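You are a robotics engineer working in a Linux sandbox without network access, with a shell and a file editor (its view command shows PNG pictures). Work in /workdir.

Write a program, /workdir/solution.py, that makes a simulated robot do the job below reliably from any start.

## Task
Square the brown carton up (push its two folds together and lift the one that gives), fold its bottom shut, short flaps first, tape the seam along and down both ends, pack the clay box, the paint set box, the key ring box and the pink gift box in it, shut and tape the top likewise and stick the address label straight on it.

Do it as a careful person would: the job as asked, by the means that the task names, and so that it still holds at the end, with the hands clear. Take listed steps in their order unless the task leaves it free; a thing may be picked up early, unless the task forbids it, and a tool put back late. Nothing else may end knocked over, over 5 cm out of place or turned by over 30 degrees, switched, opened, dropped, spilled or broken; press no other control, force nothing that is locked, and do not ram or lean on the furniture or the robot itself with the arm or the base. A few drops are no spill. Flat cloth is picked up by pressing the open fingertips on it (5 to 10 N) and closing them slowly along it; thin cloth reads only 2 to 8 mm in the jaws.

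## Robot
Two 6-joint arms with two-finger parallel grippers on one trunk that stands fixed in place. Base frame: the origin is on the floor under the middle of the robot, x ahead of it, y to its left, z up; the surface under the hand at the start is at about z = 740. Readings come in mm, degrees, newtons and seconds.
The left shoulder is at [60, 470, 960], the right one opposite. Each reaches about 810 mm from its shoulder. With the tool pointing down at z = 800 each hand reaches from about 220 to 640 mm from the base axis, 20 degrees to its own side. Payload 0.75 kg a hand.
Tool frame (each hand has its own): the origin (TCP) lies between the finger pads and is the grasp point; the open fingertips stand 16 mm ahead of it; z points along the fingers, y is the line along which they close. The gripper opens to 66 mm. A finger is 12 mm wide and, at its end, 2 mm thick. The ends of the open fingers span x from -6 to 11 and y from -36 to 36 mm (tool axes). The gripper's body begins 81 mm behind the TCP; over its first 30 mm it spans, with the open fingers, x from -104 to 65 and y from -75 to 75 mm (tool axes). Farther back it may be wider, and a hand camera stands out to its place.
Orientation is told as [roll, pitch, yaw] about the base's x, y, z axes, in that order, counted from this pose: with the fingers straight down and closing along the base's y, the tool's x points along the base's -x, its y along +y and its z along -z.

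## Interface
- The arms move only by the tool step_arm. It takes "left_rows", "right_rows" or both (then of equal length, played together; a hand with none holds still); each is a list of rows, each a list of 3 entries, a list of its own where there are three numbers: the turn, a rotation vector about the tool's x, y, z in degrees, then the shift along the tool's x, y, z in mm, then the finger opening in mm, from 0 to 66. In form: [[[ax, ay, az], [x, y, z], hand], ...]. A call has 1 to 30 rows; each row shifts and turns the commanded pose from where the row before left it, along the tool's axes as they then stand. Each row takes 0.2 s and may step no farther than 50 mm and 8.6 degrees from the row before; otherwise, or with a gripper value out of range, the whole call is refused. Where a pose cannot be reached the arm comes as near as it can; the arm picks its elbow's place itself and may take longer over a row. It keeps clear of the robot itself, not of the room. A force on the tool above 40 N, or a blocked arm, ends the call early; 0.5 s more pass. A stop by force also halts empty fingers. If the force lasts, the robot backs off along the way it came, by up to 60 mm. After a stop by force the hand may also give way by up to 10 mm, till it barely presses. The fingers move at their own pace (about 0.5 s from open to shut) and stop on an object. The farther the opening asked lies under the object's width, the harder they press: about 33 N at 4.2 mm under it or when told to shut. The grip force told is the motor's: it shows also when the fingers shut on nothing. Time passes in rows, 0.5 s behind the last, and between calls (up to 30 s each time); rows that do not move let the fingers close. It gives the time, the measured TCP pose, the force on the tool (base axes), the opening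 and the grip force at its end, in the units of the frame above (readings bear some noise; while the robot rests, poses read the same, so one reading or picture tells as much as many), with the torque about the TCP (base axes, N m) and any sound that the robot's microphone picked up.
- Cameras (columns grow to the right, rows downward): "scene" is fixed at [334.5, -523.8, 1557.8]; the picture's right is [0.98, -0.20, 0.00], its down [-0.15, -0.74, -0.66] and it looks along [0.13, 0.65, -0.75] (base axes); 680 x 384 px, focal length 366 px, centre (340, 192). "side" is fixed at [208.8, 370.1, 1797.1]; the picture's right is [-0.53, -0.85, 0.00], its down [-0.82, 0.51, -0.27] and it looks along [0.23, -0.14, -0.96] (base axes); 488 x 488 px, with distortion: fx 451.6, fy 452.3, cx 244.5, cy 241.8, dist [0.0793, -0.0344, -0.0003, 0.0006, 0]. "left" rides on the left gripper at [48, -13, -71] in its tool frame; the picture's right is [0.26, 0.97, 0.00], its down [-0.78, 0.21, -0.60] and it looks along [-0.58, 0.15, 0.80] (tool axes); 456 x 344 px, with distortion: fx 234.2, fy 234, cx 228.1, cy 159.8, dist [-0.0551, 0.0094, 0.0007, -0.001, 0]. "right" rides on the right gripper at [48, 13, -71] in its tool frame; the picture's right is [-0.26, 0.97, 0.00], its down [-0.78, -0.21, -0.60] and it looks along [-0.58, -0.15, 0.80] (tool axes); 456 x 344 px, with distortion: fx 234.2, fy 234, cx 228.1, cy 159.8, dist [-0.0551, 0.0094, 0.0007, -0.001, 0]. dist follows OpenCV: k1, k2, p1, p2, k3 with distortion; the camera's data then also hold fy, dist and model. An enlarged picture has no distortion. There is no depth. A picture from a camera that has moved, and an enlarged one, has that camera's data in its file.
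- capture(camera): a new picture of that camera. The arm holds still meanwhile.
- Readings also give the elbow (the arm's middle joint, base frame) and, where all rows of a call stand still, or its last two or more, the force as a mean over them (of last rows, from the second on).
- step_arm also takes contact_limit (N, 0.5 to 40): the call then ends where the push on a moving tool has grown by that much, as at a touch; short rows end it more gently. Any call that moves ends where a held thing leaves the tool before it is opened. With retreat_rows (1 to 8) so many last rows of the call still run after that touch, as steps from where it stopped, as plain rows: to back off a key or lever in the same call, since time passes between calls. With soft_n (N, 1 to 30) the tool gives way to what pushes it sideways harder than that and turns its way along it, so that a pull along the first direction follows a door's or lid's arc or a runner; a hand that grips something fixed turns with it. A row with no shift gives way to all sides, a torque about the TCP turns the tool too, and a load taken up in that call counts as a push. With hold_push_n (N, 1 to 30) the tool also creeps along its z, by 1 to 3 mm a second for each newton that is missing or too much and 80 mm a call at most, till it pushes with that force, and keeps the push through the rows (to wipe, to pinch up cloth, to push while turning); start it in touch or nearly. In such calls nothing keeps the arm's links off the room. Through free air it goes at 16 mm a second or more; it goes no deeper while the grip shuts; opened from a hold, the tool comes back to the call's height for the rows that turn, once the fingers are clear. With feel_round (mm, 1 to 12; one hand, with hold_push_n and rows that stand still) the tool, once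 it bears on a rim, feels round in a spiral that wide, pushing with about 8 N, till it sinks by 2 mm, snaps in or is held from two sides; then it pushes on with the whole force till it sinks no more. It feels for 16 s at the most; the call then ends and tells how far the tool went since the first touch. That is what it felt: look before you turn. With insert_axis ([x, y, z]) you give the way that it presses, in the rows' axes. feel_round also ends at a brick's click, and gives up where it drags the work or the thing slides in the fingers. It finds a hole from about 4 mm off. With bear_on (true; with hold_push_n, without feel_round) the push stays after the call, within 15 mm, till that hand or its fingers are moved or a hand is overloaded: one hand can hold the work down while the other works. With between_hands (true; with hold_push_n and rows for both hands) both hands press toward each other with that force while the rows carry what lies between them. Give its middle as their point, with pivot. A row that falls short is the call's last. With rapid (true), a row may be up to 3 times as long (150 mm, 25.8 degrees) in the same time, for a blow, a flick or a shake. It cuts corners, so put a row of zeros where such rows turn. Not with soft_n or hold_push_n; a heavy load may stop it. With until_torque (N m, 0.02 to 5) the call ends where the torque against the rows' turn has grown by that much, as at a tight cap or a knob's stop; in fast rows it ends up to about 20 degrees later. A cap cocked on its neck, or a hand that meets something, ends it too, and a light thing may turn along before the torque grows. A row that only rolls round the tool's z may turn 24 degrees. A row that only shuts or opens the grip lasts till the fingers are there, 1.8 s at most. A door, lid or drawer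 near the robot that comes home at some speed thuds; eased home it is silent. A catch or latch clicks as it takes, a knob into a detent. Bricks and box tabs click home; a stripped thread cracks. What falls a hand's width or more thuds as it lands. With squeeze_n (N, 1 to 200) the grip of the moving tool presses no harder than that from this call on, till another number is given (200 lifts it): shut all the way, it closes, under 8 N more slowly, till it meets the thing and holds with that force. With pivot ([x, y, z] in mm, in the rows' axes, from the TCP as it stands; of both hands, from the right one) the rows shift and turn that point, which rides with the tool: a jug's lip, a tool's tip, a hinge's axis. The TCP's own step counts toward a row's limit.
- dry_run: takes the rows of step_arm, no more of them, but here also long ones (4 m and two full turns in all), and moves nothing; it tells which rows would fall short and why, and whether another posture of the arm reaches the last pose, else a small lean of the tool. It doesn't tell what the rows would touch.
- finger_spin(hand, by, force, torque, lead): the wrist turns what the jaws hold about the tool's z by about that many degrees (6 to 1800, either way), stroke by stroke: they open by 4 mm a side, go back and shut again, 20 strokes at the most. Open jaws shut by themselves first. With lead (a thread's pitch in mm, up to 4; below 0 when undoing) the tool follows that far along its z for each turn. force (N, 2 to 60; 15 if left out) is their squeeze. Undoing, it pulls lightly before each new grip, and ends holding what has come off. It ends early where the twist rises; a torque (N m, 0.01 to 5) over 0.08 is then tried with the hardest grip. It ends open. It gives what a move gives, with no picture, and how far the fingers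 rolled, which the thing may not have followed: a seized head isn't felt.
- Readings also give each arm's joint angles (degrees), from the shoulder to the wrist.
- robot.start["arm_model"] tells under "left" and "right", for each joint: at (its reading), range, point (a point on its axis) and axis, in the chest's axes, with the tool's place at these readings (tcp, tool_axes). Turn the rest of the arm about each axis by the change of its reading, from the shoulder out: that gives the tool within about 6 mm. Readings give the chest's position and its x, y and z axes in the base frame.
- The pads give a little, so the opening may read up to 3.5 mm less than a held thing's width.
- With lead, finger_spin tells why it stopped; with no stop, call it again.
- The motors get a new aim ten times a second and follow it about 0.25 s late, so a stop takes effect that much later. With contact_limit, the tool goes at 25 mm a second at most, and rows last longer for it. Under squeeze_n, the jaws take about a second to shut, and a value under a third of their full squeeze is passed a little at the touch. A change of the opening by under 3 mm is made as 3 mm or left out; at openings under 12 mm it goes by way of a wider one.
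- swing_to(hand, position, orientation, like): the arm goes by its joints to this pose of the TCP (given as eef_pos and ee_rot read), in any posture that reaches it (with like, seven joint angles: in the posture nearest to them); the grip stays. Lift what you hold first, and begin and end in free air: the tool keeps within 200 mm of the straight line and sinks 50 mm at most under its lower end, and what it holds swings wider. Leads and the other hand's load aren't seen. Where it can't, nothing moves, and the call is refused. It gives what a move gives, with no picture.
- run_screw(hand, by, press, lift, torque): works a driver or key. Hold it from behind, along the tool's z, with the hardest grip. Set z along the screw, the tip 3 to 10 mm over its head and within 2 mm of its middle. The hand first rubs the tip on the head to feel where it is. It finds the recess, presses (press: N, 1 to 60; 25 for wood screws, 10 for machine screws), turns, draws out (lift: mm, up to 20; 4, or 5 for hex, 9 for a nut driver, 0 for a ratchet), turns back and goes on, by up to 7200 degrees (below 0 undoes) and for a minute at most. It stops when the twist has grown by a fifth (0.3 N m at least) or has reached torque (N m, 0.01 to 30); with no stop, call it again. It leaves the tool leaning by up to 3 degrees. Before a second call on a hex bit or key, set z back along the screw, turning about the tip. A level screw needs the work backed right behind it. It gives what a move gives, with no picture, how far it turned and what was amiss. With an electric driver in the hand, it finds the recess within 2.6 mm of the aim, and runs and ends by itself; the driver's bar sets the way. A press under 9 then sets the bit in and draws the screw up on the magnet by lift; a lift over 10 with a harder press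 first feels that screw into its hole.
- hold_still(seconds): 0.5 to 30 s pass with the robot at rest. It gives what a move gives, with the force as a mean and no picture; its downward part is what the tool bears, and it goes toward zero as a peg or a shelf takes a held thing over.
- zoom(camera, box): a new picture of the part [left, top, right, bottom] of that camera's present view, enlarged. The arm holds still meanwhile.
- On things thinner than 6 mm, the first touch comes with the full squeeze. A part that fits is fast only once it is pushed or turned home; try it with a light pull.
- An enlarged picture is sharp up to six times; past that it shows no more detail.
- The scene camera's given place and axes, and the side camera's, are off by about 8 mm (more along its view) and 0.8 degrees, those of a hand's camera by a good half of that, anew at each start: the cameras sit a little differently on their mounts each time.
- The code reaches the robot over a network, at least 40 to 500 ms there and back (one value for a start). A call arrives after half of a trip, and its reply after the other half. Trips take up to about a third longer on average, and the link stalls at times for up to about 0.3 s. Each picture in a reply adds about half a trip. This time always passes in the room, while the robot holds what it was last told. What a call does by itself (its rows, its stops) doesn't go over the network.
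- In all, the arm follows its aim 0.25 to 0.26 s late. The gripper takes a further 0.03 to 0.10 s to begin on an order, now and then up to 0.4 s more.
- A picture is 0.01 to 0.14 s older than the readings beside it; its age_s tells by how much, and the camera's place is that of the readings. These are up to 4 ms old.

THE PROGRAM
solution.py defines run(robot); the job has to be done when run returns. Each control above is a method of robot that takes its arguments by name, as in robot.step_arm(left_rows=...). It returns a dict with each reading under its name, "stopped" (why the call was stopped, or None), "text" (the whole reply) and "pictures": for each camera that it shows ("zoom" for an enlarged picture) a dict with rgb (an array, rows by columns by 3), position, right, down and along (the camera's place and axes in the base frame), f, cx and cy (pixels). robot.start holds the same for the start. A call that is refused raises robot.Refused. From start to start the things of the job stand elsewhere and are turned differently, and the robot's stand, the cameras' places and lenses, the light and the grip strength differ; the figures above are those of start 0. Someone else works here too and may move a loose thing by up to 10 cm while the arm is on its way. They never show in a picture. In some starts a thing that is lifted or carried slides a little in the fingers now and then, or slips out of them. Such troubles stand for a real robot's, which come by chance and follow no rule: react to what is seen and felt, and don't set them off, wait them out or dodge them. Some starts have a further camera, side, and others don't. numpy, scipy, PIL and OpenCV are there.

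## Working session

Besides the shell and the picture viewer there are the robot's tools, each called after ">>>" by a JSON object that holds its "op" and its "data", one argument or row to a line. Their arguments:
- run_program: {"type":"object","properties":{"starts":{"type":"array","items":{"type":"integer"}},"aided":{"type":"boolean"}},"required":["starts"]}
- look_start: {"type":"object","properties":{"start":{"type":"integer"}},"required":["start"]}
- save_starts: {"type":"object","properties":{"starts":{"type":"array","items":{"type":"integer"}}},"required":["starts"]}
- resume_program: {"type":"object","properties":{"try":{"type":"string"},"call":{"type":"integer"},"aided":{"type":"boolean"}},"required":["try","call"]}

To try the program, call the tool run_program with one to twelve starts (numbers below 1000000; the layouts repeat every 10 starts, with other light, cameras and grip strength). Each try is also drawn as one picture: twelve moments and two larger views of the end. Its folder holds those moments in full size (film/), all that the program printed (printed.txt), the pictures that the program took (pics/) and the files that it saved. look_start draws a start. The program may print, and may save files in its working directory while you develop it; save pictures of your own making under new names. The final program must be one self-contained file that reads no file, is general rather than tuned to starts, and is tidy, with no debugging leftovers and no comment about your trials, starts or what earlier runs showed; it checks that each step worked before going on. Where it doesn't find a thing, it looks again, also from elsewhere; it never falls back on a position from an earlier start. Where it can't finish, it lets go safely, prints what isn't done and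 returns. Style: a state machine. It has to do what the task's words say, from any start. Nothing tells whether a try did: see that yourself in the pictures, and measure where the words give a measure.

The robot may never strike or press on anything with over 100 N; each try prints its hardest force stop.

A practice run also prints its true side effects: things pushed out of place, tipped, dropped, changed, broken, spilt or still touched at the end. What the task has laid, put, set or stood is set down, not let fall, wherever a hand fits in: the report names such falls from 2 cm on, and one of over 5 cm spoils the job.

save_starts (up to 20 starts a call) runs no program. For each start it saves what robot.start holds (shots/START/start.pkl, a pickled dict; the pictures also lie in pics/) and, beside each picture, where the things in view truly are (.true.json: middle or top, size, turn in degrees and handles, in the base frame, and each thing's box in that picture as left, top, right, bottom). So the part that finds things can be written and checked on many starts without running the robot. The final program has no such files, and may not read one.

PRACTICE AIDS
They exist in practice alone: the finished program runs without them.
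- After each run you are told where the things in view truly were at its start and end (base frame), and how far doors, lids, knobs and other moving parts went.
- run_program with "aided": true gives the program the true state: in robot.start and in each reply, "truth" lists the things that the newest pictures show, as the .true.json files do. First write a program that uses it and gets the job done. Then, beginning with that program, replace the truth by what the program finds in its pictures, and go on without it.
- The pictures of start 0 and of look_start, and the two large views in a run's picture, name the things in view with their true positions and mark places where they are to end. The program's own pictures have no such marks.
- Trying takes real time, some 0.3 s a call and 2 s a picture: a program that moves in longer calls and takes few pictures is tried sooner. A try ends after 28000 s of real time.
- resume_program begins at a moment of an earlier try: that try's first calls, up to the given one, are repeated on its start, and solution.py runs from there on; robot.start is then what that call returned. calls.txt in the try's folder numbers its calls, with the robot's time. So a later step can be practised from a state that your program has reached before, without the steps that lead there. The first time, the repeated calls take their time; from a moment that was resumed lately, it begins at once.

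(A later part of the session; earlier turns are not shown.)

>>> {"op": "run_program", "data": {
  "starts": [34,35,36,37,40,41,42,43,48,49],
  "aided": true
}}

```text
start 34: the program ran to its end; ended at 1030 s after 547 calls; force stops 0; side effects: none; picture: runs/105_start34/film.png
truly, at the start (base frame, mm): brown carton middle [430.0, 100.0, 742.0], turned -90.0 degrees; clay box middle [341.0, 411.0, 765.0], turned 111.0 degrees; brown carton inside top [385.0, 100.0, 818.0], turned -90.0 degrees; paint set box middle [417.0, 436.0, 763.0], turned 104.0 degrees; key ring box middle [493.0, 461.0, 761.0], turned 114.0 degrees; pink gift box middle [568.0, 487.0, 767.0], turned 101.0 degrees; address label middle [469.0, -250.0, 815.0], turned -90.0 degrees; brown carton back bottom flap middle [341.0, -50.0, 751.0], turned to 0.0 degrees (shut 90.0, open 0.0); brown carton front bottom flap middle [341.0, 100.0, 742.0], turned to 0.0 degrees (shut 90.0, open 0.0); brown carton left bottom flap middle [345.0, 135.0, 748.0], turned to 0.0 degrees (shut 90.0, open 0.0); order ware board middle [456.0, 444.0, 744.0], turned 108.0 degrees; brown carton back wall middle [430.0, -50.0, 751.0], turned to 178.0 degrees (shut 90.0, open 0.0); brown carton left wall middle [430.0, 135.0, 748.0], turned to 2.0 degrees (shut 90.0, open 0.0); brown carton right wall middle [430.0, -85.0, 744.0], turned to 2.0 degrees (shut 90.0, open 0.0); brown carton back top flap middle [519.0, -50.0, 751.0], turned to 0.0 degrees (shut 90.0, open 0.0); brown carton front top flap middle [519.0, 100.0, 742.0], turned to 0.0 degrees (shut 90.0, open 0.0)
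truly, at the end (base frame, mm): brown carton middle [377.0, -100.0, 792.0], turned 140.0 degrees; address label middle [415.0, -56.0, 845.0], turned -129.0 degrees; brown carton front top flap middle [401.0, -71.0, 843.0], turned to 90.5 degrees (shut 90.0, open 0.0); brown carton back top flap middle [445.0, -7.0, 843.0], turned to 90.6 degrees (shut 90.0, open 0.0); brown carton left top flap middle [480.0, -87.0, 832.0], turned to 101.5 degrees (shut 90.0, open 0.0); brown carton right top flap middle [367.0, 10.0, 831.0], turned to 102.3 degrees (shut 90.0, open 0.0); brown carton left wall middle [510.0, -110.0, 792.0], turned to 87.5 degrees (shut 90.0, open 0.0); brown carton back wall middle [470.0, 22.0, 792.0], turned to 92.5 degrees (shut 90.0, open 0.0); brown carton right wall middle [337.0, 32.0, 792.0], turned to 87.5 degrees (shut 90.0, open 0.0); label feeder middle [495.0, -250.0, 777.0], turned -90.0 degrees; red tape gun middle [459.0, -403.0, 769.0], turned -3.0 degrees
truly, parts that move: brown carton back bottom flap turns from 90 (shut) to 0 (open) degrees: 0 at the start, -1.7 to 90.6 on the way, 90 at the end; brown carton front bottom flap turns from 90 (shut) to 0 (open) degrees: 0 at the start, -2.4 to 90.6 on the way, 90 at the end; brown carton left bottom flap turns from 90 (shut) to 0 (open) degrees: 0 at the start, -1.1 to 172 on the way, 89.7 at the end; brown carton back wall turns from 90 (shut) to 0 (open) degrees: 178 at the start, 73 to 178 on the way, 92.5 at the end; brown carton left wall turns from 90 (shut) to 0 (open) degrees: 2 at the start, 2 to 107 on the way, 87.5 at the end; brown carton right wall turns from 90 (shut) to 0 (open) degrees: 2 at the start, 2 to 107 on the way, 87.5 at the end; brown carton back top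 flap turns from 90 (shut) to 0 (open) degrees: 0 at the start, -110.9 to 90.7 on the way, 90.6 at the end; brown carton front top flap turns from 90 (shut) to 0 (open) degrees: 0 at the start, -119.4 to 90.7 on the way, 90.5 at the end
All done.
ended in press_label

start 35: the program ran to its end; ended at 1068 s after 577 calls; force stops 0; side effects: carton back top is still touched; carton front top is still touched; ca gun is still touched; picture: runs/105_start35/film.png
truly, at the start (base frame, mm): brown carton middle [480.0, 100.0, 742.0], turned -90.0 degrees; clay box middle [462.0, 573.0, 765.0], turned 0.0 degrees; brown carton inside top [435.0, 100.0, 818.0], turned -90.0 degrees; paint set box middle [458.0, 494.0, 763.0], turned -7.0 degrees; key ring box middle [454.0, 414.0, 761.0], turned 3.0 degrees; pink gift box middle [451.0, 334.0, 767.0], turned -10.0 degrees; address label middle [519.0, -250.0, 815.0], turned -90.0 degrees; brown carton back bottom flap middle [391.0, -50.0, 751.0], turned to 0.0 degrees (shut 90.0, open 0.0); brown carton back wall middle [480.0, -50.0, 751.0], turned to 178.0 degrees (shut 90.0, open 0.0); brown carton front bottom flap middle [391.0, 100.0, 742.0], turned to 0.0 degrees (shut 90.0, open 0.0); brown carton left bottom flap middle [395.0, 135.0, 748.0], turned to 0.0 degrees (shut 90.0, open 0.0); order ware board middle [451.0, 454.0, 744.0], turned -3.0 degrees; brown carton left wall middle [480.0, 135.0, 748.0], turned to 2.0 degrees (shut 90.0, open 0.0); brown carton back top flap middle [569.0, -50.0, 751.0], turned to 0.0 degrees (shut 90.0, open 0.0); brown carton front top flap middle [569.0, 100.0, 742.0], turned to 0.0 degrees (shut 90.0, open 0.0); brown carton left top flap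 middle [565.0, 135.0, 748.0], turned to 0.0 degrees (shut 90.0, open 0.0)
truly, at the end (base frame, mm): brown carton middle [377.0, -95.0, 792.0], turned 139.0 degrees; key ring box middle [407.0, -51.0, 787.0], turned -41.0 degrees; address label middle [518.0, -250.0, 815.0], turned -90.0 degrees; brown carton right top flap middle [371.0, 15.0, 833.0], turned to 99.3 degrees (shut 90.0, open 0.0); brown carton back top flap middle [448.0, -4.0, 843.0], turned to 90.5 degrees (shut 90.0, open 0.0); red tape gun middle [660.0, -230.0, 884.0], turned 138.0 degrees; brown carton front top flap middle [403.0, -66.0, 843.0], turned to 90.6 degrees (shut 90.0, open 0.0); brown carton right wall middle [341.0, 39.0, 792.0], turned to 87.4 degrees (shut 90.0, open 0.0); brown carton back wall middle [474.0, 25.0, 792.0], turned to 92.6 degrees (shut 90.0, open 0.0); brown carton left top flap middle [481.0, -85.0, 831.0], turned to 101.5 degrees (shut 90.0, open 0.0); brown carton left bottom flap middle [480.0, -84.0, 745.0], turned to 89.7 degrees (shut 90.0, open 0.0); brown carton left wall middle [510.0, -108.0, 792.0], turned to 87.4 degrees (shut 90.0, open 0.0); label feeder middle [544.0, -250.0, 777.0], turned -90.0 degrees; orange t-shirt middle [744.0, -658.0, 772.0], its own corners (two of the hem, then the upper outer ends) [[739.0, -579.0, 741.0], [748.0, -651.0, 741.0], [646.0, -708.0, 741.0], [821.0, -604.0, 741.0]], the middle of its top edge [722.0, -742.0, 745.0], 21% lying open
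truly, parts that move: brown carton back bottom flap turns from 90 (shut) to 0 (open) degrees: 0 at the start, -3.3 to 90.7 on the way, 90.1 at the end; brown carton back wall turns from 90 (shut) to 0 (open) degrees: 178 at the start, 71 to 178 on the way, 92.6 at the end; brown carton front bottom flap turns from 90 (shut) to 0 (open) degrees: 0 at the start, 0 to 90.6 on the way, 90 at the end; brown carton left bottom flap turns from 90 (shut) to 0 (open) degrees: 0 at the start, -0.1 to 172 on the way, 89.7 at the end; brown carton left wall turns from 90 (shut) to 0 (open) degrees: 2 at the start, 2 to 109 on the way, 87.4 at the end; brown carton back top flap turns from 90 (shut) to 0 (open) degrees: 0 at the start, -112 to 90.6 on the way, 90.5 at the end; brown carton front top flap turns from 90 (shut) to 0 (open) degrees: 0 at the start, -120.3 to 90.6 on the way, 90.6 at the end; brown carton left top flap turns from 90 (shut) to 0 (open) degrees: 0 at the start, 0 to 172 on the way, 101.5 at the end
square: the walls did not part
tape_first_end: no tape came off on an end wall
inspect_tape: the tape has gaps
tape_first_end: no tape came off on an end wall
ended in recover

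start 36: the program ran to its end; ended at 1434 s after 682 calls; force stops 0; side effects: none; picture: runs/105_start36/film.png
truly, at the start (base frame, mm): brown carton middle [430.0, 100.0, 742.0], turned -90.0 degrees; clay box middle [433.0, 285.0, 765.0], turned 179.0 degrees; brown carton inside top [385.0, 100.0, 818.0], turned -90.0 degrees; paint set box middle [439.0, 364.0, 763.0], turned 172.0 degrees; key ring box middle [445.0, 444.0, 761.0], turned -178.0 degrees; pink gift box middle [451.0, 524.0, 767.0], turned 169.0 degrees; address label middle [469.0, -250.0, 815.0], turned -90.0 degrees; order ware board middle [447.0, 404.0, 744.0], turned 176.0 degrees; brown carton back bottom flap middle [341.0, -50.0, 751.0], turned to 0.0 degrees (shut 90.0, open 0.0); brown carton back wall middle [430.0, -50.0, 751.0], turned to 178.0 degrees (shut 90.0, open 0.0); brown carton front bottom flap middle [341.0, 100.0, 742.0], turned to 0.0 degrees (shut 90.0, open 0.0); brown carton left bottom flap middle [345.0, 135.0, 748.0], turned to 0.0 degrees (shut 90.0, open 0.0); door lever middle [89.0, 671.0, 1021.0], turned to -0.0 degrees (shut 0.0, open 40.0); brown carton left wall middle [430.0, 135.0, 748.0], turned to 2.0 degrees (shut 90.0, open 0.0); brown carton back top flap middle [519.0, -50.0, 751.0], turned to 0.0 degrees (shut 90.0, open 0.0); brown carton front top flap middle [519.0, 100.0, 742.0], turned to 0.0 degrees (shut 90.0, open 0.0)
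truly, at the end (base frame, mm): brown carton middle [376.0, -95.0, 792.0], turned 140.0 degrees; address label middle [414.0, -49.0, 845.0], turned -130.0 degrees; brown carton front top flap middle [401.0, -65.0, 843.0], turned to 90.5 degrees (shut 90.0, open 0.0); brown carton back top flap middle [445.0, -2.0, 843.0], turned to 90.6 degrees (shut 90.0, open 0.0); brown carton left top flap middle [479.0, -83.0, 831.0], turned to 102.3 degrees (shut 90.0, open 0.0); brown carton right top flap middle [367.0, 15.0, 831.0], turned to 102.4 degrees (shut 90.0, open 0.0); brown carton left wall middle [509.0, -106.0, 792.0], turned to 87.5 degrees (shut 90.0, open 0.0); brown carton back wall middle [470.0, 27.0, 792.0], turned to 92.5 degrees (shut 90.0, open 0.0); brown carton right wall middle [337.0, 38.0, 792.0], turned to 87.5 degrees (shut 90.0, open 0.0); label feeder middle [495.0, -250.0, 777.0], turned -90.0 degrees; red tape gun middle [463.0, -407.0, 769.0], turned -1.0 degrees
truly, parts that move: brown carton back bottom flap turns from 90 (shut) to 0 (open) degrees: 0 at the start, -4.2 to 90.9 on the way, 90 at the end; brown carton back wall turns from 90 (shut) to 0 (open) degrees: 178 at the start, 70.9 to 178 on the way, 92.5 at the end; brown carton front bottom flap turns from 90 (shut) to 0 (open) degrees: 0 at the start, -1.5 to 90.9 on the way, 90 at the end; brown carton left bottom flap turns from 90 (shut) to 0 (open) degrees: 0 at the start, -0.5 to 172 on the way, 89.7 at the end; door lever turns from 0 (shut) to 40 (open) degrees: -0 at the start, -0 to -0 on the way, -0 at the end; brown carton left wall turns from 90 (shut) to 0 (open) degrees: 2 at the start, 2 to 109.1 on the way, 87.5 at the end; brown carton back top flap turns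 from 90 (shut) to 0 (open) degrees: 0 at the start, -111 to 90.7 on the way, 90.6 at the end; brown carton front top flap turns from 90 (shut) to 0 (open) degrees: 0 at the start, -118.8 to 90.7 on the way, 90.5 at the end
inspect_tape: the tape has gaps
put_box: stopped in row 1 (left hand): the held thing left the tool; the commanded pose is now the measured one
All done.
ended in press_label

start 37: the program ran to its end; ended at 1403 s after 639 calls; force stops 0; side effects: none; picture: runs/105_start37/film.png
truly, at the start (base frame, mm): brown carton middle [449.0, 87.0, 742.0], turned -80.0 degrees; clay box middle [425.0, 521.0, 765.0], turned 31.0 degrees; brown carton inside top [405.0, 80.0, 818.0], turned -80.0 degrees; paint set box middle [463.0, 450.0, 763.0], turned 24.0 degrees; key ring box middle [502.0, 380.0, 761.0], turned 34.0 degrees; pink gift box middle [540.0, 310.0, 767.0], turned 21.0 degrees; address label middle [440.0, -253.0, 815.0], turned -91.0 degrees; brown carton back bottom flap middle [388.0, -76.0, 751.0], turned to 0.0 degrees (shut 90.0, open 0.0); brown carton front bottom flap middle [362.0, 72.0, 742.0], turned to 0.0 degrees (shut 90.0, open 0.0); order ware board middle [478.0, 413.0, 744.0], turned 28.0 degrees; brown carton left bottom flap middle [359.0, 107.0, 748.0], turned to 0.0 degrees (shut 90.0, open 0.0); brown carton back wall middle [475.0, -60.0, 751.0], turned to 178.0 degrees (shut 90.0, open 0.0); brown carton left wall middle [443.0, 122.0, 748.0], turned to 2.0 degrees (shut 90.0, open 0.0); brown carton left top flap middle [527.0, 137.0, 748.0], turned to 0.0 degrees (shut 90.0, open 0.0); label feeder middle [466.0, -253.0, 777.0], turned -91.0 degrees; brown carton back top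 flap middle [563.0, -45.0, 751.0], turned to 0.0 degrees (shut 90.0, open 0.0)
truly, at the end (base frame, mm): brown carton middle [365.0, -101.0, 866.0], turned -41.0 degrees; clay box middle [425.0, 521.0, 765.0], turned 31.0 degrees; brown carton inside top [415.0, -42.0, 911.0], turned -41.0 degrees; paint set box middle [463.0, 450.0, 763.0], turned 24.0 degrees; key ring box middle [502.0, 380.0, 761.0], turned 34.0 degrees; pink gift box middle [540.0, 310.0, 767.0], turned 21.0 degrees; address label middle [440.0, -253.0, 815.0], turned -91.0 degrees; brown carton left bottom flap middle [360.0, 3.0, 905.0], turned to 102.4 degrees (shut 90.0, open 0.0); brown carton right bottom flap middle [475.0, -92.0, 905.0], turned to 102.4 degrees (shut 90.0, open 0.0); brown carton right wall middle [503.0, -117.0, 866.0], turned to 87.4 degrees (shut 90.0, open 0.0); brown carton left wall middle [333.0, 29.0, 866.0], turned to 87.4 degrees (shut 90.0, open 0.0); brown carton front bottom flap middle [390.0, -72.0, 917.0], turned to 90.5 degrees (shut 90.0, open 0.0); brown carton back bottom flap middle [445.0, -17.0, 917.0], turned to 90.7 degrees (shut 90.0, open 0.0); label feeder middle [466.0, -253.0, 777.0], turned -91.0 degrees; brown carton right top flap middle [503.0, -117.0, 782.0], turned to -0.0 degrees (shut 90.0, open 0.0); brown carton left top flap middle [333.0, 29.0, 782.0], turned to 0.0 degrees (shut 90.0, open 0.0)
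truly, parts that move: brown carton back bottom flap turns from 90 (shut) to 0 (open) degrees: 0 at the start, -2.4 to 90.7 on the way, 90.7 at the end; brown carton front bottom flap turns from 90 (shut) to 0 (open) degrees: 0 at the start, -3.2 to 90.7 on the way, 90.5 at the end; brown carton left bottom flap turns from 90 (shut) to 0 (open) degrees: 0 at the start, -0.6 to 172 on the way, 102.4 at the end; brown carton back wall turns from 90 (shut) to 0 (open) degrees: 178 at the start, 72.7 to 178 on the way, 92.6 at the end; brown carton left wall turns from 90 (shut) to 0 (open) degrees: 2 at the start, 2 to 107.3 on the way, 87.4 at the end; brown carton left top flap turns from 90 (shut) to 0 (open) degrees: 0 at the start, 0 to 0 on the way, 0 at the end; brown carton back top flap turns from 90 (shut) to 0 (open) degrees: 0 at the start, -3.6 to 0.2 on the way, -0.4 at the end; brown carton front top flap turns from 90 (shut) to 0 (open) degrees: 0 at the start, -0.1 to 2.7 on the way, 0.6 at the end
inspect_tape: the tape has gaps
inspect_tape: the tape has gaps
inspect_tape: the tape has gaps
inspect_tape: the tape has gaps
ended in recover

start 40: the program ran to its end; ended at 532 s after 251 calls; force stops 0; side effects: none; picture: runs/105_start40/film.png
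truly, at the start (base frame, mm): brown carton middle [430.0, 100.0, 742.0], turned -90.0 degrees; clay box middle [523.0, 544.0, 765.0], turned 8.0 degrees; brown carton inside top [385.0, 100.0, 818.0], turned -90.0 degrees; paint set box middle [530.0, 464.0, 763.0], turned 1.0 degrees; key ring box middle [538.0, 384.0, 761.0], turned 11.0 degrees; pink gift box middle [546.0, 305.0, 767.0], turned -2.0 degrees; address label middle [469.0, -250.0, 815.0], turned -90.0 degrees; brown carton back bottom flap middle [341.0, -50.0, 751.0], turned to 0.0 degrees (shut 90.0, open 0.0); brown carton back wall middle [430.0, -50.0, 751.0], turned to 178.0 degrees (shut 90.0, open 0.0); brown carton front bottom flap middle [341.0, 100.0, 742.0], turned to 0.0 degrees (shut 90.0, open 0.0); brown carton back top flap middle [519.0, -50.0, 751.0], turned to 0.0 degrees (shut 90.0, open 0.0); brown carton left bottom flap middle [345.0, 135.0, 748.0], turned to 0.0 degrees (shut 90.0, open 0.0); brown carton left wall middle [430.0, 135.0, 748.0], turned to 2.0 degrees (shut 90.0, open 0.0); order ware board middle [529.0, 424.0, 744.0], turned 5.0 degrees; brown carton front top flap middle [519.0, 100.0, 742.0], turned to 0.0 degrees (shut 90.0, open 0.0); label feeder middle [495.0, -250.0, 777.0], turned -90.0 degrees
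truly, at the end (base frame, mm): brown carton middle [341.0, 6.0, 866.0], turned -64.0 degrees; clay box middle [523.0, 544.0, 765.0], turned 8.0 degrees; brown carton inside top [410.0, 39.0, 911.0], turned -64.0 degrees; paint set box middle [530.0, 464.0, 763.0], turned 1.0 degrees; key ring box middle [538.0, 384.0, 761.0], turned 11.0 degrees; pink gift box middle [546.0, 305.0, 767.0], turned -2.0 degrees; address label middle [469.0, -250.0, 815.0], turned -90.0 degrees; brown carton back bottom flap middle [479.0, 65.0, 955.0], turned to 5.0 degrees (shut 90.0, open 0.0); brown carton front bottom flap middle [368.0, 19.0, 940.0], turned to 53.5 degrees (shut 90.0, open 0.0); brown carton back wall middle [482.0, 66.0, 866.0], turned to 92.6 degrees (shut 90.0, open 0.0); brown carton right bottom flap middle [445.0, -30.0, 905.0], turned to 101.8 degrees (shut 90.0, open 0.0); brown carton left bottom flap middle [378.0, 103.0, 905.0], turned to 102.0 degrees (shut 90.0, open 0.0); brown carton right wall middle [460.0, -65.0, 866.0], turned to 87.4 degrees (shut 90.0, open 0.0); brown carton left wall middle [363.0, 137.0, 866.0], turned to 87.4 degrees (shut 90.0, open 0.0); brown carton front top flap middle [341.0, 6.0, 778.0], turned to 0.6 degrees (shut 90.0, open 0.0); brown carton back top flap middle [482.0, 66.0, 778.0], turned to 0.6 degrees (shut 90.0, open 0.0)
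truly, parts that move: brown carton back bottom flap turns from 90 (shut) to 0 (open) degrees: 0 at the start, -0.7 to 11.8 on the way, 5 at the end; brown carton back wall turns from 90 (shut) to 0 (open) degrees: 178 at the start, 71.9 to 178 on the way, 92.6 at the end; brown carton front bottom flap turns from 90 (shut) to 0 (open) degrees: 0 at the start, -1.5 to 90.9 on the way, 53.5 at the end; brown carton back top flap turns from 90 (shut) to 0 (open) degrees: 0 at the start, -2.1 to 0.6 on the way, 0.6 at the end; brown carton left bottom flap turns from 90 (shut) to 0 (open) degrees: 0 at the start, -0.4 to 172 on the way, 102 at the end; brown carton left wall turns from 90 (shut) to 0 (open) degrees: 2 at the start, 2 to 108.1 on the way, 87.4 at the end; brown carton front top flap turns from 90 (shut) to 0 (open) degrees: 0 at the start, 0 to 3.3 on the way, 0.6 at the end; brown carton left top flap turns from 90 (shut) to 0 (open) degrees: 0 at the start, 0 to 0 on the way, 0 at the end
tape_first_end: no tape came off on an end wall
inspect_tape: the tape has gaps
shut: the left hand cannot reach [ 514.   76. 1023.]
shut: the left hand cannot reach [ 514.   76. 1024.]
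ended in recover

start 41: the program ran to its end; ended at 1181 s after 549 calls; force stops 0; side effects: none; picture: runs/105_start41/film.png
truly, at the start (base frame, mm): brown carton middle [430.0, 100.0, 742.0], turned -90.0 degrees; clay box middle [464.0, 557.0, 765.0], turned -4.0 degrees; brown carton inside top [385.0, 100.0, 818.0], turned -90.0 degrees; paint set box middle [453.0, 478.0, 763.0], turned -11.0 degrees; key ring box middle [443.0, 399.0, 761.0], turned -1.0 degrees; pink gift box middle [433.0, 319.0, 767.0], turned -14.0 degrees; address label middle [469.0, -250.0, 815.0], turned -90.0 degrees; brown carton back bottom flap middle [341.0, -50.0, 751.0], turned to 0.0 degrees (shut 90.0, open 0.0); brown carton front bottom flap middle [341.0, 100.0, 742.0], turned to 0.0 degrees (shut 90.0, open 0.0); brown carton left bottom flap middle [345.0, 135.0, 748.0], turned to 0.0 degrees (shut 90.0, open 0.0); brown carton back wall middle [430.0, -50.0, 751.0], turned to 178.0 degrees (shut 90.0, open 0.0); brown carton left wall middle [430.0, 135.0, 748.0], turned to 2.0 degrees (shut 90.0, open 0.0); order ware board middle [443.0, 439.0, 744.0], turned -7.0 degrees; brown carton back top flap middle [519.0, -50.0, 751.0], turned to 0.0 degrees (shut 90.0, open 0.0); brown carton front top flap middle [519.0, 100.0, 742.0], turned to 0.0 degrees (shut 90.0, open 0.0); brown carton left top flap middle [515.0, 135.0, 748.0], turned to 0.0 degrees (shut 90.0, open 0.0)
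truly, at the end (base frame, mm): brown carton middle [375.0, -94.0, 792.0], turned 139.0 degrees; address label middle [415.0, -52.0, 845.0], turned -131.0 degrees; brown carton front top flap middle [400.0, -65.0, 843.0], turned to 90.5 degrees (shut 90.0, open 0.0); brown carton back top flap middle [445.0, -2.0, 843.0], turned to 90.6 degrees (shut 90.0, open 0.0); brown carton left top flap middle [478.0, -83.0, 831.0], turned to 102.4 degrees (shut 90.0, open 0.0); brown carton right top flap middle [367.0, 16.0, 831.0], turned to 102.5 degrees (shut 90.0, open 0.0); brown carton left wall middle [508.0, -106.0, 792.0], turned to 87.5 degrees (shut 90.0, open 0.0); brown carton back wall middle [470.0, 27.0, 792.0], turned to 92.5 degrees (shut 90.0, open 0.0); brown carton right wall middle [338.0, 39.0, 792.0], turned to 87.5 degrees (shut 90.0, open 0.0); label feeder middle [495.0, -250.0, 777.0], turned -90.0 degrees; red tape gun middle [451.0, -405.0, 769.0], turned -2.0 degrees
truly, parts that move: brown carton back bottom flap turns from 90 (shut) to 0 (open) degrees: 0 at the start, -3.2 to 90.7 on the way, 90 at the end; brown carton front bottom flap turns from 90 (shut) to 0 (open) degrees: 0 at the start, -4.8 to 90.7 on the way, 90 at the end; brown carton left bottom flap turns from 90 (shut) to 0 (open) degrees: 0 at the start, -0.5 to 172 on the way, 89.7 at the end; brown carton back wall turns from 90 (shut) to 0 (open) degrees: 178 at the start, 68.7 to 178 on the way, 92.5 at the end; brown carton left wall turns from 90 (shut) to 0 (open) degrees: 2 at the start, 2 to 111.3 on the way, 87.5 at the end; brown carton back top flap turns from 90 (shut) to 0 (open) degrees: 0 at the start, -111.2 to 90.7 on the way, 90.6 at the end; brown carton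 front top flap turns from 90 (shut) to 0 (open) degrees: 0 at the start, -119.6 to 90.7 on the way, 90.5 at the end; brown carton left top flap turns from 90 (shut) to 0 (open) degrees: 0 at the start, 0 to 172 on the way, 102.4 at the end
All done.
ended in press_label

start 42: the program ran to its end; ended at 929 s after 449 calls; force stops 0; side effects: clay box was let fall 4 cm into its place; picture: runs/105_start42/film.png
truly, at the start (base frame, mm): brown carton middle [448.0, 87.0, 742.0], turned -97.0 degrees; clay box middle [449.0, 291.0, 765.0], turned 175.0 degrees; brown carton inside top [404.0, 92.0, 818.0], turned -97.0 degrees; paint set box middle [460.0, 370.0, 763.0], turned 168.0 degrees; key ring box middle [471.0, 449.0, 761.0], turned 178.0 degrees; pink gift box middle [482.0, 529.0, 767.0], turned 165.0 degrees; address label middle [481.0, -255.0, 815.0], turned -96.0 degrees; brown carton back bottom flap middle [342.0, -51.0, 751.0], turned to 0.0 degrees (shut 90.0, open 0.0); brown carton back wall middle [430.0, -62.0, 751.0], turned to 178.0 degrees (shut 90.0, open 0.0); brown carton front bottom flap middle [360.0, 98.0, 742.0], turned to 0.0 degrees (shut 90.0, open 0.0); brown carton left bottom flap middle [368.0, 132.0, 748.0], turned to 0.0 degrees (shut 90.0, open 0.0); brown carton back top flap middle [518.0, -73.0, 751.0], turned to 0.0 degrees (shut 90.0, open 0.0); brown carton left wall middle [452.0, 122.0, 748.0], turned to 2.0 degrees (shut 90.0, open 0.0); brown carton front top flap middle [536.0, 76.0, 742.0], turned to 0.0 degrees (shut 90.0, open 0.0); brown carton left top flap middle [537.0, 111.0, 748.0], turned to 0.0 degrees (shut 90.0, open 0.0); order ware board middle [470.0, 409.0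, 744.0], turned 172.0 degrees
truly, at the end (base frame, mm): brown carton middle [339.0, -34.0, 792.0], turned 141.0 degrees; clay box middle [445.0, 294.0, 765.0], turned 174.0 degrees; brown carton inside top [388.0, 25.0, 748.0], turned 141.0 degrees; paint set box middle [460.0, 370.0, 763.0], turned 168.0 degrees; key ring box middle [471.0, 449.0, 761.0], turned 178.0 degrees; pink gift box middle [482.0, 529.0, 767.0], turned 165.0 degrees; address label middle [481.0, -255.0, 815.0], turned -96.0 degrees; order ware board middle [470.0, 409.0, 744.0], turned 172.0 degrees; brown carton back top flap middle [452.0, 114.0, 863.0], turned to -59.0 degrees (shut 90.0, open 0.0); brown carton back wall middle [431.0, 89.0, 792.0], turned to 92.6 degrees (shut 90.0, open 0.0); brown carton right wall middle [299.0, 98.0, 792.0], turned to 87.4 degrees (shut 90.0, open 0.0); brown carton right top flap middle [298.0, 98.0, 877.0], turned to -0.0 degrees (shut 90.0, open 0.0); brown carton back bottom flap middle [407.0, 59.0, 742.0], turned to 90.4 degrees (shut 90.0, open 0.0); brown carton right bottom flap middle [329.0, 76.0, 753.0], turned to 100.8 degrees (shut 90.0, open 0.0); brown carton front bottom flap middle [363.0, -5.0, 742.0], turned to 90.4 degrees (shut 90.0, open 0.0); brown carton left bottom flap middle [441.0, -21.0, 752.0], turned to 100.0 degrees (shut 90.0, open 0.0)
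truly, parts that move: brown carton back bottom flap turns from 90 (shut) to 0 (open) degrees: 0 at the start, -2.3 to 90.7 on the way, 90.4 at the end; brown carton back wall turns from 90 (shut) to 0 (open) degrees: 178 at the start, 74.7 to 178 on the way, 92.6 at the end; brown carton front bottom flap turns from 90 (shut) to 0 (open) degrees: 0 at the start, -2.1 to 90.6 on the way, 90.4 at the end; brown carton left bottom flap turns from 90 (shut) to 0 (open) degrees: 0 at the start, -1.4 to 172 on the way, 100 at the end; brown carton back top flap turns from 90 (shut) to 0 (open) degrees: 0 at the start, -115.5 to 1.4 on the way, -59 at the end; brown carton left wall turns from 90 (shut) to 0 (open) degrees: 2 at the start, 2 to 105.3 on the way, 87.4 at the end; brown carton front top flap turns from 90 (shut) to 0 (open) degrees: 0 at the start, -117 to 3.1 on the way, -59.9 at the end; brown carton left top flap turns from 90 (shut) to 0 (open) degrees: 0 at the start, 0 to 0 on the way, 0 at the end
square: the walls did not part
tape_last_end: no tape came off on an end wall
inspect_tape: the tape has gaps
take_box: stopped in row 6 (left hand): the held thing left the tool; the commanded pose is now the measured one
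ended in recover

start 43: the program ran to its end; ended at 1060 s after 545 calls; force stops 0; side effects: none; picture: runs/105_start43/film.png
truly, at the start (base frame, mm): brown carton middle [460.0, 106.0, 742.0], turned -106.0 degrees; clay box middle [466.0, 301.0, 765.0], turned -167.0 degrees; brown carton inside top [417.0, 118.0, 818.0], turned -106.0 degrees; paint set box middle [453.0, 380.0, 763.0], turned -174.0 degrees; key ring box middle [439.0, 458.0, 761.0], turned -164.0 degrees; pink gift box middle [425.0, 537.0, 767.0], turned -177.0 degrees; address label middle [423.0, -260.0, 815.0], turned -94.0 degrees; brown carton back bottom flap middle [334.0, -15.0, 751.0], turned to 0.0 degrees (shut 90.0, open 0.0); brown carton back wall middle [420.0, -39.0, 751.0], turned to 178.0 degrees (shut 90.0, open 0.0); brown carton back top flap middle [505.0, -63.0, 751.0], turned to 0.0 degrees (shut 90.0, open 0.0); brown carton front bottom flap middle [374.0, 129.0, 742.0], turned to 0.0 degrees (shut 90.0, open 0.0); brown carton left bottom flap middle [387.0, 162.0, 748.0], turned to 0.0 degrees (shut 90.0, open 0.0); brown carton left wall middle [469.0, 139.0, 748.0], turned to 2.0 degrees (shut 90.0, open 0.0); brown carton front top flap middle [545.0, 82.0, 742.0], turned to 0.0 degrees (shut 90.0, open 0.0); label feeder middle [449.0, -262.0, 777.0], turned -94.0 degrees; brown carton left top flap middle [551.0, 117.0, 748.0], turned to 0.0 degrees (shut 90.0, open 0.0)
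truly, at the end (base frame, mm): brown carton middle [378.0, -106.0, 792.0], turned 140.0 degrees; address label middle [416.0, -64.0, 845.0], turned -130.0 degrees; brown carton front top flap middle [403.0, -77.0, 843.0], turned to 90.4 degrees (shut 90.0, open 0.0); brown carton back top flap middle [448.0, -13.0, 843.0], turned to 90.6 degrees (shut 90.0, open 0.0); brown carton left top flap middle [481.0, -94.0, 832.0], turned to 101.1 degrees (shut 90.0, open 0.0); brown carton right top flap middle [369.0, 4.0, 832.0], turned to 101.4 degrees (shut 90.0, open 0.0); brown carton left wall middle [511.0, -117.0, 792.0], turned to 87.5 degrees (shut 90.0, open 0.0); brown carton back wall middle [472.0, 16.0, 792.0], turned to 92.5 degrees (shut 90.0, open 0.0); brown carton front bottom flap middle [403.0, -77.0, 742.0], turned to 90.0 degrees (shut 90.0, open 0.0); brown carton right wall middle [339.0, 27.0, 792.0], turned to 87.5 degrees (shut 90.0, open 0.0); label feeder middle [449.0, -262.0, 777.0], turned -94.0 degrees; red tape gun middle [453.0, -414.0, 769.0], turned -3.0 degrees
truly, parts that move: brown carton back bottom flap turns from 90 (shut) to 0 (open) degrees: 0 at the start, -5.4 to 90.7 on the way, 90 at the end; brown carton back wall turns from 90 (shut) to 0 (open) degrees: 178 at the start, 73 to 178 on the way, 92.5 at the end; brown carton back top flap turns from 90 (shut) to 0 (open) degrees: 0 at the start, -112.4 to 90.6 on the way, 90.6 at the end; brown carton front bottom flap turns from 90 (shut) to 0 (open) degrees: 0 at the start, -0.5 to 90.6 on the way, 90 at the end; brown carton left bottom flap turns from 90 (shut) to 0 (open) degrees: 0 at the start, -0.8 to 172 on the way, 89.7 at the end; brown carton left wall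 turns from 90 (shut) to 0 (open) degrees: 2 at the start, 2 to 107 on the way, 87.5 at the end; brown carton front top flap turns from 90 (shut) to 0 (open) degrees: 0 at the start, -119.6 to 90.6 on the way, 90.4 at the end; brown carton left top flap turns from 90 (shut) to 0 (open) degrees: 0 at the start, 0 to 172 on the way, 101.1 at the end
All done.
ended in press_label

start 48: the program ran to its end; ended at 1130 s after 588 calls; force stops 0; side effects: none; picture: runs/105_start48/film.png
truly, at the start (base frame, mm): brown carton middle [380.0, 100.0, 742.0], turned -90.0 degrees; clay box middle [383.0, 292.0, 765.0], turned 176.0 degrees; brown carton inside top [335.0, 100.0, 818.0], turned -90.0 degrees; paint set box middle [392.0, 372.0, 763.0], turned 169.0 degrees; key ring box middle [402.0, 451.0, 761.0], turned 179.0 degrees; pink gift box middle [412.0, 531.0, 767.0], turned 166.0 degrees; address label middle [419.0, -250.0, 815.0], turned -90.0 degrees; brown carton back bottom flap middle [291.0, -50.0, 751.0], turned to 0.0 degrees (shut 90.0, open 0.0); brown carton front bottom flap middle [291.0, 100.0, 742.0], turned to 0.0 degrees (shut 90.0, open 0.0); brown carton back wall middle [380.0, -50.0, 751.0], turned to 178.0 degrees (shut 90.0, open 0.0); brown carton left bottom flap middle [295.0, 135.0, 748.0], turned to 0.0 degrees (shut 90.0, open 0.0); brown carton left wall middle [380.0, 135.0, 748.0], turned to 2.0 degrees (shut 90.0, open 0.0); brown carton back top flap middle [469.0, -50.0, 751.0], turned to 0.0 degrees (shut 90.0, open 0.0); brown carton front top flap middle [469.0, 100.0, 742.0], turned to 0.0 degrees (shut 90.0, open 0.0); brown carton left top flap middle [465.0, 135.0, 748.0], turned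 to 0.0 degrees (shut 90.0, open 0.0); order ware board middle [402.0, 411.0, 744.0], turned 173.0 degrees
truly, at the end (base frame, mm): brown carton middle [369.0, -97.0, 792.0], turned 140.0 degrees; address label middle [409.0, -54.0, 845.0], turned -130.0 degrees; brown carton front top flap middle [393.0, -67.0, 843.0], turned to 90.4 degrees (shut 90.0, open 0.0); brown carton back top flap middle [438.0, -4.0, 843.0], turned to 90.6 degrees (shut 90.0, open 0.0); brown carton left top flap middle [472.0, -85.0, 832.0], turned to 101.5 degrees (shut 90.0, open 0.0); brown carton right top flap middle [360.0, 13.0, 831.0], turned to 101.8 degrees (shut 90.0, open 0.0); brown carton left wall middle [501.0, -108.0, 792.0], turned to 87.5 degrees (shut 90.0, open 0.0); brown carton back wall middle [463.0, 25.0, 792.0], turned to 92.5 degrees (shut 90.0, open 0.0); brown carton right wall middle [330.0, 36.0, 792.0], turned to 87.5 degrees (shut 90.0, open 0.0); label feeder middle [445.0, -250.0, 777.0], turned -90.0 degrees; red tape gun middle [404.0, -406.0, 769.0], turned -1.0 degrees
truly, parts that move: brown carton back bottom flap turns from 90 (shut) to 0 (open) degrees: 0 at the start, -2.4 to 90.7 on the way, 90 at the end; brown carton front bottom flap turns from 90 (shut) to 0 (open) degrees: 0 at the start, -2.7 to 90.6 on the way, 90 at the end; brown carton back wall turns from 90 (shut) to 0 (open) degrees: 178 at the start, 72.4 to 178 on the way, 92.5 at the end; brown carton left bottom flap turns from 90 (shut) to 0 (open) degrees: 0 at the start, -0.6 to 172 on the way, 89.7 at the end; brown carton left wall turns from 90 (shut) to 0 (open) degrees: 2 at the start, 2 to 107.6 on the way, 87.5 at the end; brown carton back top flap turns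 from 90 (shut) to 0 (open) degrees: 0 at the start, -112.1 to 90.7 on the way, 90.6 at the end; brown carton front top flap turns from 90 (shut) to 0 (open) degrees: 0 at the start, -117.5 to 90.6 on the way, 90.4 at the end; brown carton left top flap turns from 90 (shut) to 0 (open) degrees: 0 at the start, -0.2 to 172 on the way, 101.5 at the end
All done.
ended in press_label

start 49: the program ran to its end; ended at 1106 s after 544 calls; force stops 0; side effects: none; picture: runs/105_start49/film.png
truly, at the start (base frame, mm): brown carton middle [430.0, 100.0, 742.0], turned -90.0 degrees; clay box middle [344.0, 476.0, 765.0], turned 67.0 degrees; brown carton inside top [385.0, 100.0, 818.0], turned -90.0 degrees; paint set box middle [415.0, 441.0, 763.0], turned 60.0 degrees; key ring box middle [487.0, 406.0, 761.0], turned 70.0 degrees; pink gift box middle [559.0, 370.0, 767.0], turned 57.0 degrees; address label middle [469.0, -250.0, 815.0], turned -90.0 degrees; brown carton back bottom flap middle [341.0, -50.0, 751.0], turned to 0.0 degrees (shut 90.0, open 0.0); brown carton front bottom flap middle [341.0, 100.0, 742.0], turned to 0.0 degrees (shut 90.0, open 0.0); brown carton left bottom flap middle [345.0, 135.0, 748.0], turned to 0.0 degrees (shut 90.0, open 0.0); order ware board middle [449.0, 419.0, 744.0], turned 64.0 degrees; brown carton back wall middle [430.0, -50.0, 751.0], turned to 178.0 degrees (shut 90.0, open 0.0); brown carton left wall middle [430.0, 135.0, 748.0], turned to 2.0 degrees (shut 90.0, open 0.0); brown carton back top flap middle [519.0, -50.0, 751.0], turned to 0.0 degrees (shut 90.0, open 0.0); brown carton front top flap middle [519.0, 100.0, 742.0], turned to 0.0 degrees (shut 90.0, open 0.0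); brown carton left top flap middle [515.0, 135.0, 748.0], turned to 0.0 degrees (shut 90.0, open 0.0)
truly, at the end (base frame, mm): brown carton middle [379.0, -102.0, 792.0], turned 140.0 degrees; address label middle [417.0, -57.0, 845.0], turned -130.0 degrees; brown carton front top flap middle [403.0, -73.0, 843.0], turned to 90.5 degrees (shut 90.0, open 0.0); brown carton back top flap middle [449.0, -10.0, 843.0], turned to 90.7 degrees (shut 90.0, open 0.0); brown carton left top flap middle [482.0, -91.0, 831.0], turned to 101.8 degrees (shut 90.0, open 0.0); brown carton right top flap middle [370.0, 8.0, 829.0], turned to 105.0 degrees (shut 90.0, open 0.0); brown carton left wall middle [511.0, -114.0, 792.0], turned to 87.5 degrees (shut 90.0, open 0.0); brown carton back wall middle [473.0, 19.0, 792.0], turned to 92.5 degrees (shut 90.0, open 0.0); brown carton right wall middle [341.0, 31.0, 792.0], turned to 87.5 degrees (shut 90.0, open 0.0); label feeder middle [495.0, -250.0, 777.0], turned -90.0 degrees; red tape gun middle [456.0, -408.0, 769.0], turned -1.0 degrees
truly, parts that move: brown carton back bottom flap turns from 90 (shut) to 0 (open) degrees: 0 at the start, -3.1 to 90.9 on the way, 90 at the end; brown carton front bottom flap turns from 90 (shut) to 0 (open) degrees: 0 at the start, 0 to 90.9 on the way, 90 at the end; brown carton left bottom flap turns from 90 (shut) to 0 (open) degrees: 0 at the start, -0.3 to 172 on the way, 89.7 at the end; brown carton back wall turns from 90 (shut) to 0 (open) degrees: 178 at the start, 70.6 to 178 on the way, 92.5 at the end; brown carton left wall turns from 90 (shut) to 0 (open) degrees: 2 at the start, 2 to 109.4 on the way, 87.5 at the end; brown carton back top flap turns from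 90 (shut) to 0 (open) degrees: 0 at the start, -113.9 to 90.8 on the way, 90.7 at the end; brown carton front top flap turns from 90 (shut) to 0 (open) degrees: 0 at the start, -120.3 to 90.7 on the way, 90.5 at the end; brown carton left top flap turns from 90 (shut) to 0 (open) degrees: 0 at the start, 0 to 172 on the way, 101.8 at the end
All done.
ended in press_label
```

```bash
cd /workdir/runs; for s in 34 35 36 37 40 41 42 43 48 49; do echo == $s $(grep -m1 -o "grip [0-9.]*" 105_start$s/log.txt) $(grep -E "STATE|FAILED|gaps [0-9]" 105_start$s/log.txt | awk '{ if ($2=="STATE") printf "%s:%s ", $1, $3; else if ($2=="gaps") printf "[gaps %s] ", $3; else printf "<<FAIL>> " }' | sed -E 's/[0-9]+:(calibrate|survey|slide|stand_up|true_up|crease|fetch_gun|spread|recover|see_label|lay_label|tape_seam) //g'); done; cd ../dev; python insp.py 105 34 35 36 37 40 41 42 43 48 49
```

```text
== 34 grip 21.3 79:square 134:shut 165:tape_first_end 202:tape_last_end 230:return_gun 238:inspect_tape [gaps 0] 252:flip 291:take_box 302:put_box 311:take_box 321:put_box 330:take_box 342:put_box 351:take_box 363:put_box 372:take_box 384:shut 415:tape_first_end 458:tape_last_end 486:return_gun 494:inspect_tape [gaps 0] 508:fetch_label 538:press_label
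== 35 grip 31.9 80:square <<FAIL>> 102:square 157:shut 189:tape_first_end 226:tape_last_end 254:return_gun 262:inspect_tape [gaps 0] 276:flip 316:take_box 327:put_box 336:take_box 346:put_box 355:take_box 369:put_box 378:take_box 389:put_box 398:take_box 410:shut 441:tape_first_end <<FAIL>> 481:return_gun 489:inspect_tape [gaps 16] <<FAIL>> 507:shut 538:tape_first_end <<FAIL>>
== 36 grip 32.5 79:square 134:shut 165:tape_first_end 202:tape_last_end 229:return_gun 237:inspect_tape [gaps 1] <<FAIL>> 255:shut 288:tape_first_end 327:tape_last_end 353:return_gun 361:inspect_tape [gaps 0] 375:flip 414:take_box 425:put_box 434:take_box 445:put_box <<FAIL>> 452:take_box 464:put_box 473:take_box 482:put_box 491:take_box 502:put_box 511:take_box 523:shut 555:tape_first_end 593:tape_last_end 621:return_gun 629:inspect_tape [gaps 0] 643:fetch_label 673:press_label
== 37 grip 21.1 79:square 134:shut 167:tape_first_end 207:tape_last_end 234:return_gun 242:inspect_tape [gaps 1] <<FAIL>> 260:shut 293:tape_first_end 333:tape_last_end 360:return_gun 368:inspect_tape [gaps 1] <<FAIL>> 386:shut 419:tape_first_end 460:tape_last_end 488:return_gun 496:inspect_tape [gaps 1] <<FAIL>> 514:shut 544:tape_first_end 586:tape_last_end 613:return_gun 621:inspect_tape [gaps 1] <<FAIL>>
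== 40 grip 32.5 79:square 134:shut 173:tape_first_end <<FAIL>> 201:return_gun 209:inspect_tape [gaps 16] <<FAIL>> 227:shut <<FAIL>> 239:shut <<FAIL>>
== 41 grip 32.6 79:square 143:shut 175:tape_first_end 212:tape_last_end 239:return_gun 247:inspect_tape [gaps 0] 261:flip 300:take_box 310:put_box 319:take_box 328:put_box 337:take_box 350:put_box 359:take_box 371:put_box 380:take_box 392:shut 423:tape_first_end 461:tape_last_end 487:return_gun 495:inspect_tape [gaps 0] 509:fetch_label 540:press_label
== 42 grip 28.6 79:square <<FAIL>> 102:square 157:shut 188:tape_first_end 226:tape_last_end <<FAIL>> 253:return_gun 261:inspect_tape [gaps 1] <<FAIL>> 279:shut 309:tape_first_end 348:tape_last_end 374:return_gun 382:inspect_tape [gaps 0] 396:flip 435:take_box <<FAIL>>
== 43 grip 33.4 79:square 134:shut 165:tape_first_end 204:tape_last_end 230:return_gun 238:inspect_tape [gaps 0] 252:flip 291:take_box 302:put_box 311:take_box 321:put_box 330:take_box 340:put_box 349:take_box 361:put_box 370:take_box 382:shut 416:tape_first_end 455:tape_last_end 482:return_gun 490:inspect_tape [gaps 0] 504:fetch_label 536:press_label
== 48 grip 25.8 101:square 154:shut 187:tape_first_end 224:tape_last_end 257:return_gun 265:inspect_tape [gaps 0] 279:flip 319:take_box 331:put_box 340:take_box 349:put_box 358:take_box 372:put_box 381:take_box 395:put_box 404:take_box 416:shut 447:tape_first_end 491:tape_last_end 525:return_gun 533:inspect_tape [gaps 0] 547:fetch_label 579:press_label
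== 49 grip 24.5 79:square 133:shut 164:tape_first_end 202:tape_last_end 228:return_gun 236:inspect_tape [gaps 0] 250:flip 289:take_box 298:put_box 307:take_box 319:put_box 328:take_box 340:put_box 349:take_box 361:put_box 370:take_box 382:shut 413:tape_first_end 456:tape_last_end 482:return_gun 490:inspect_tape [gaps 0] 504:fetch_label 535:press_label
```

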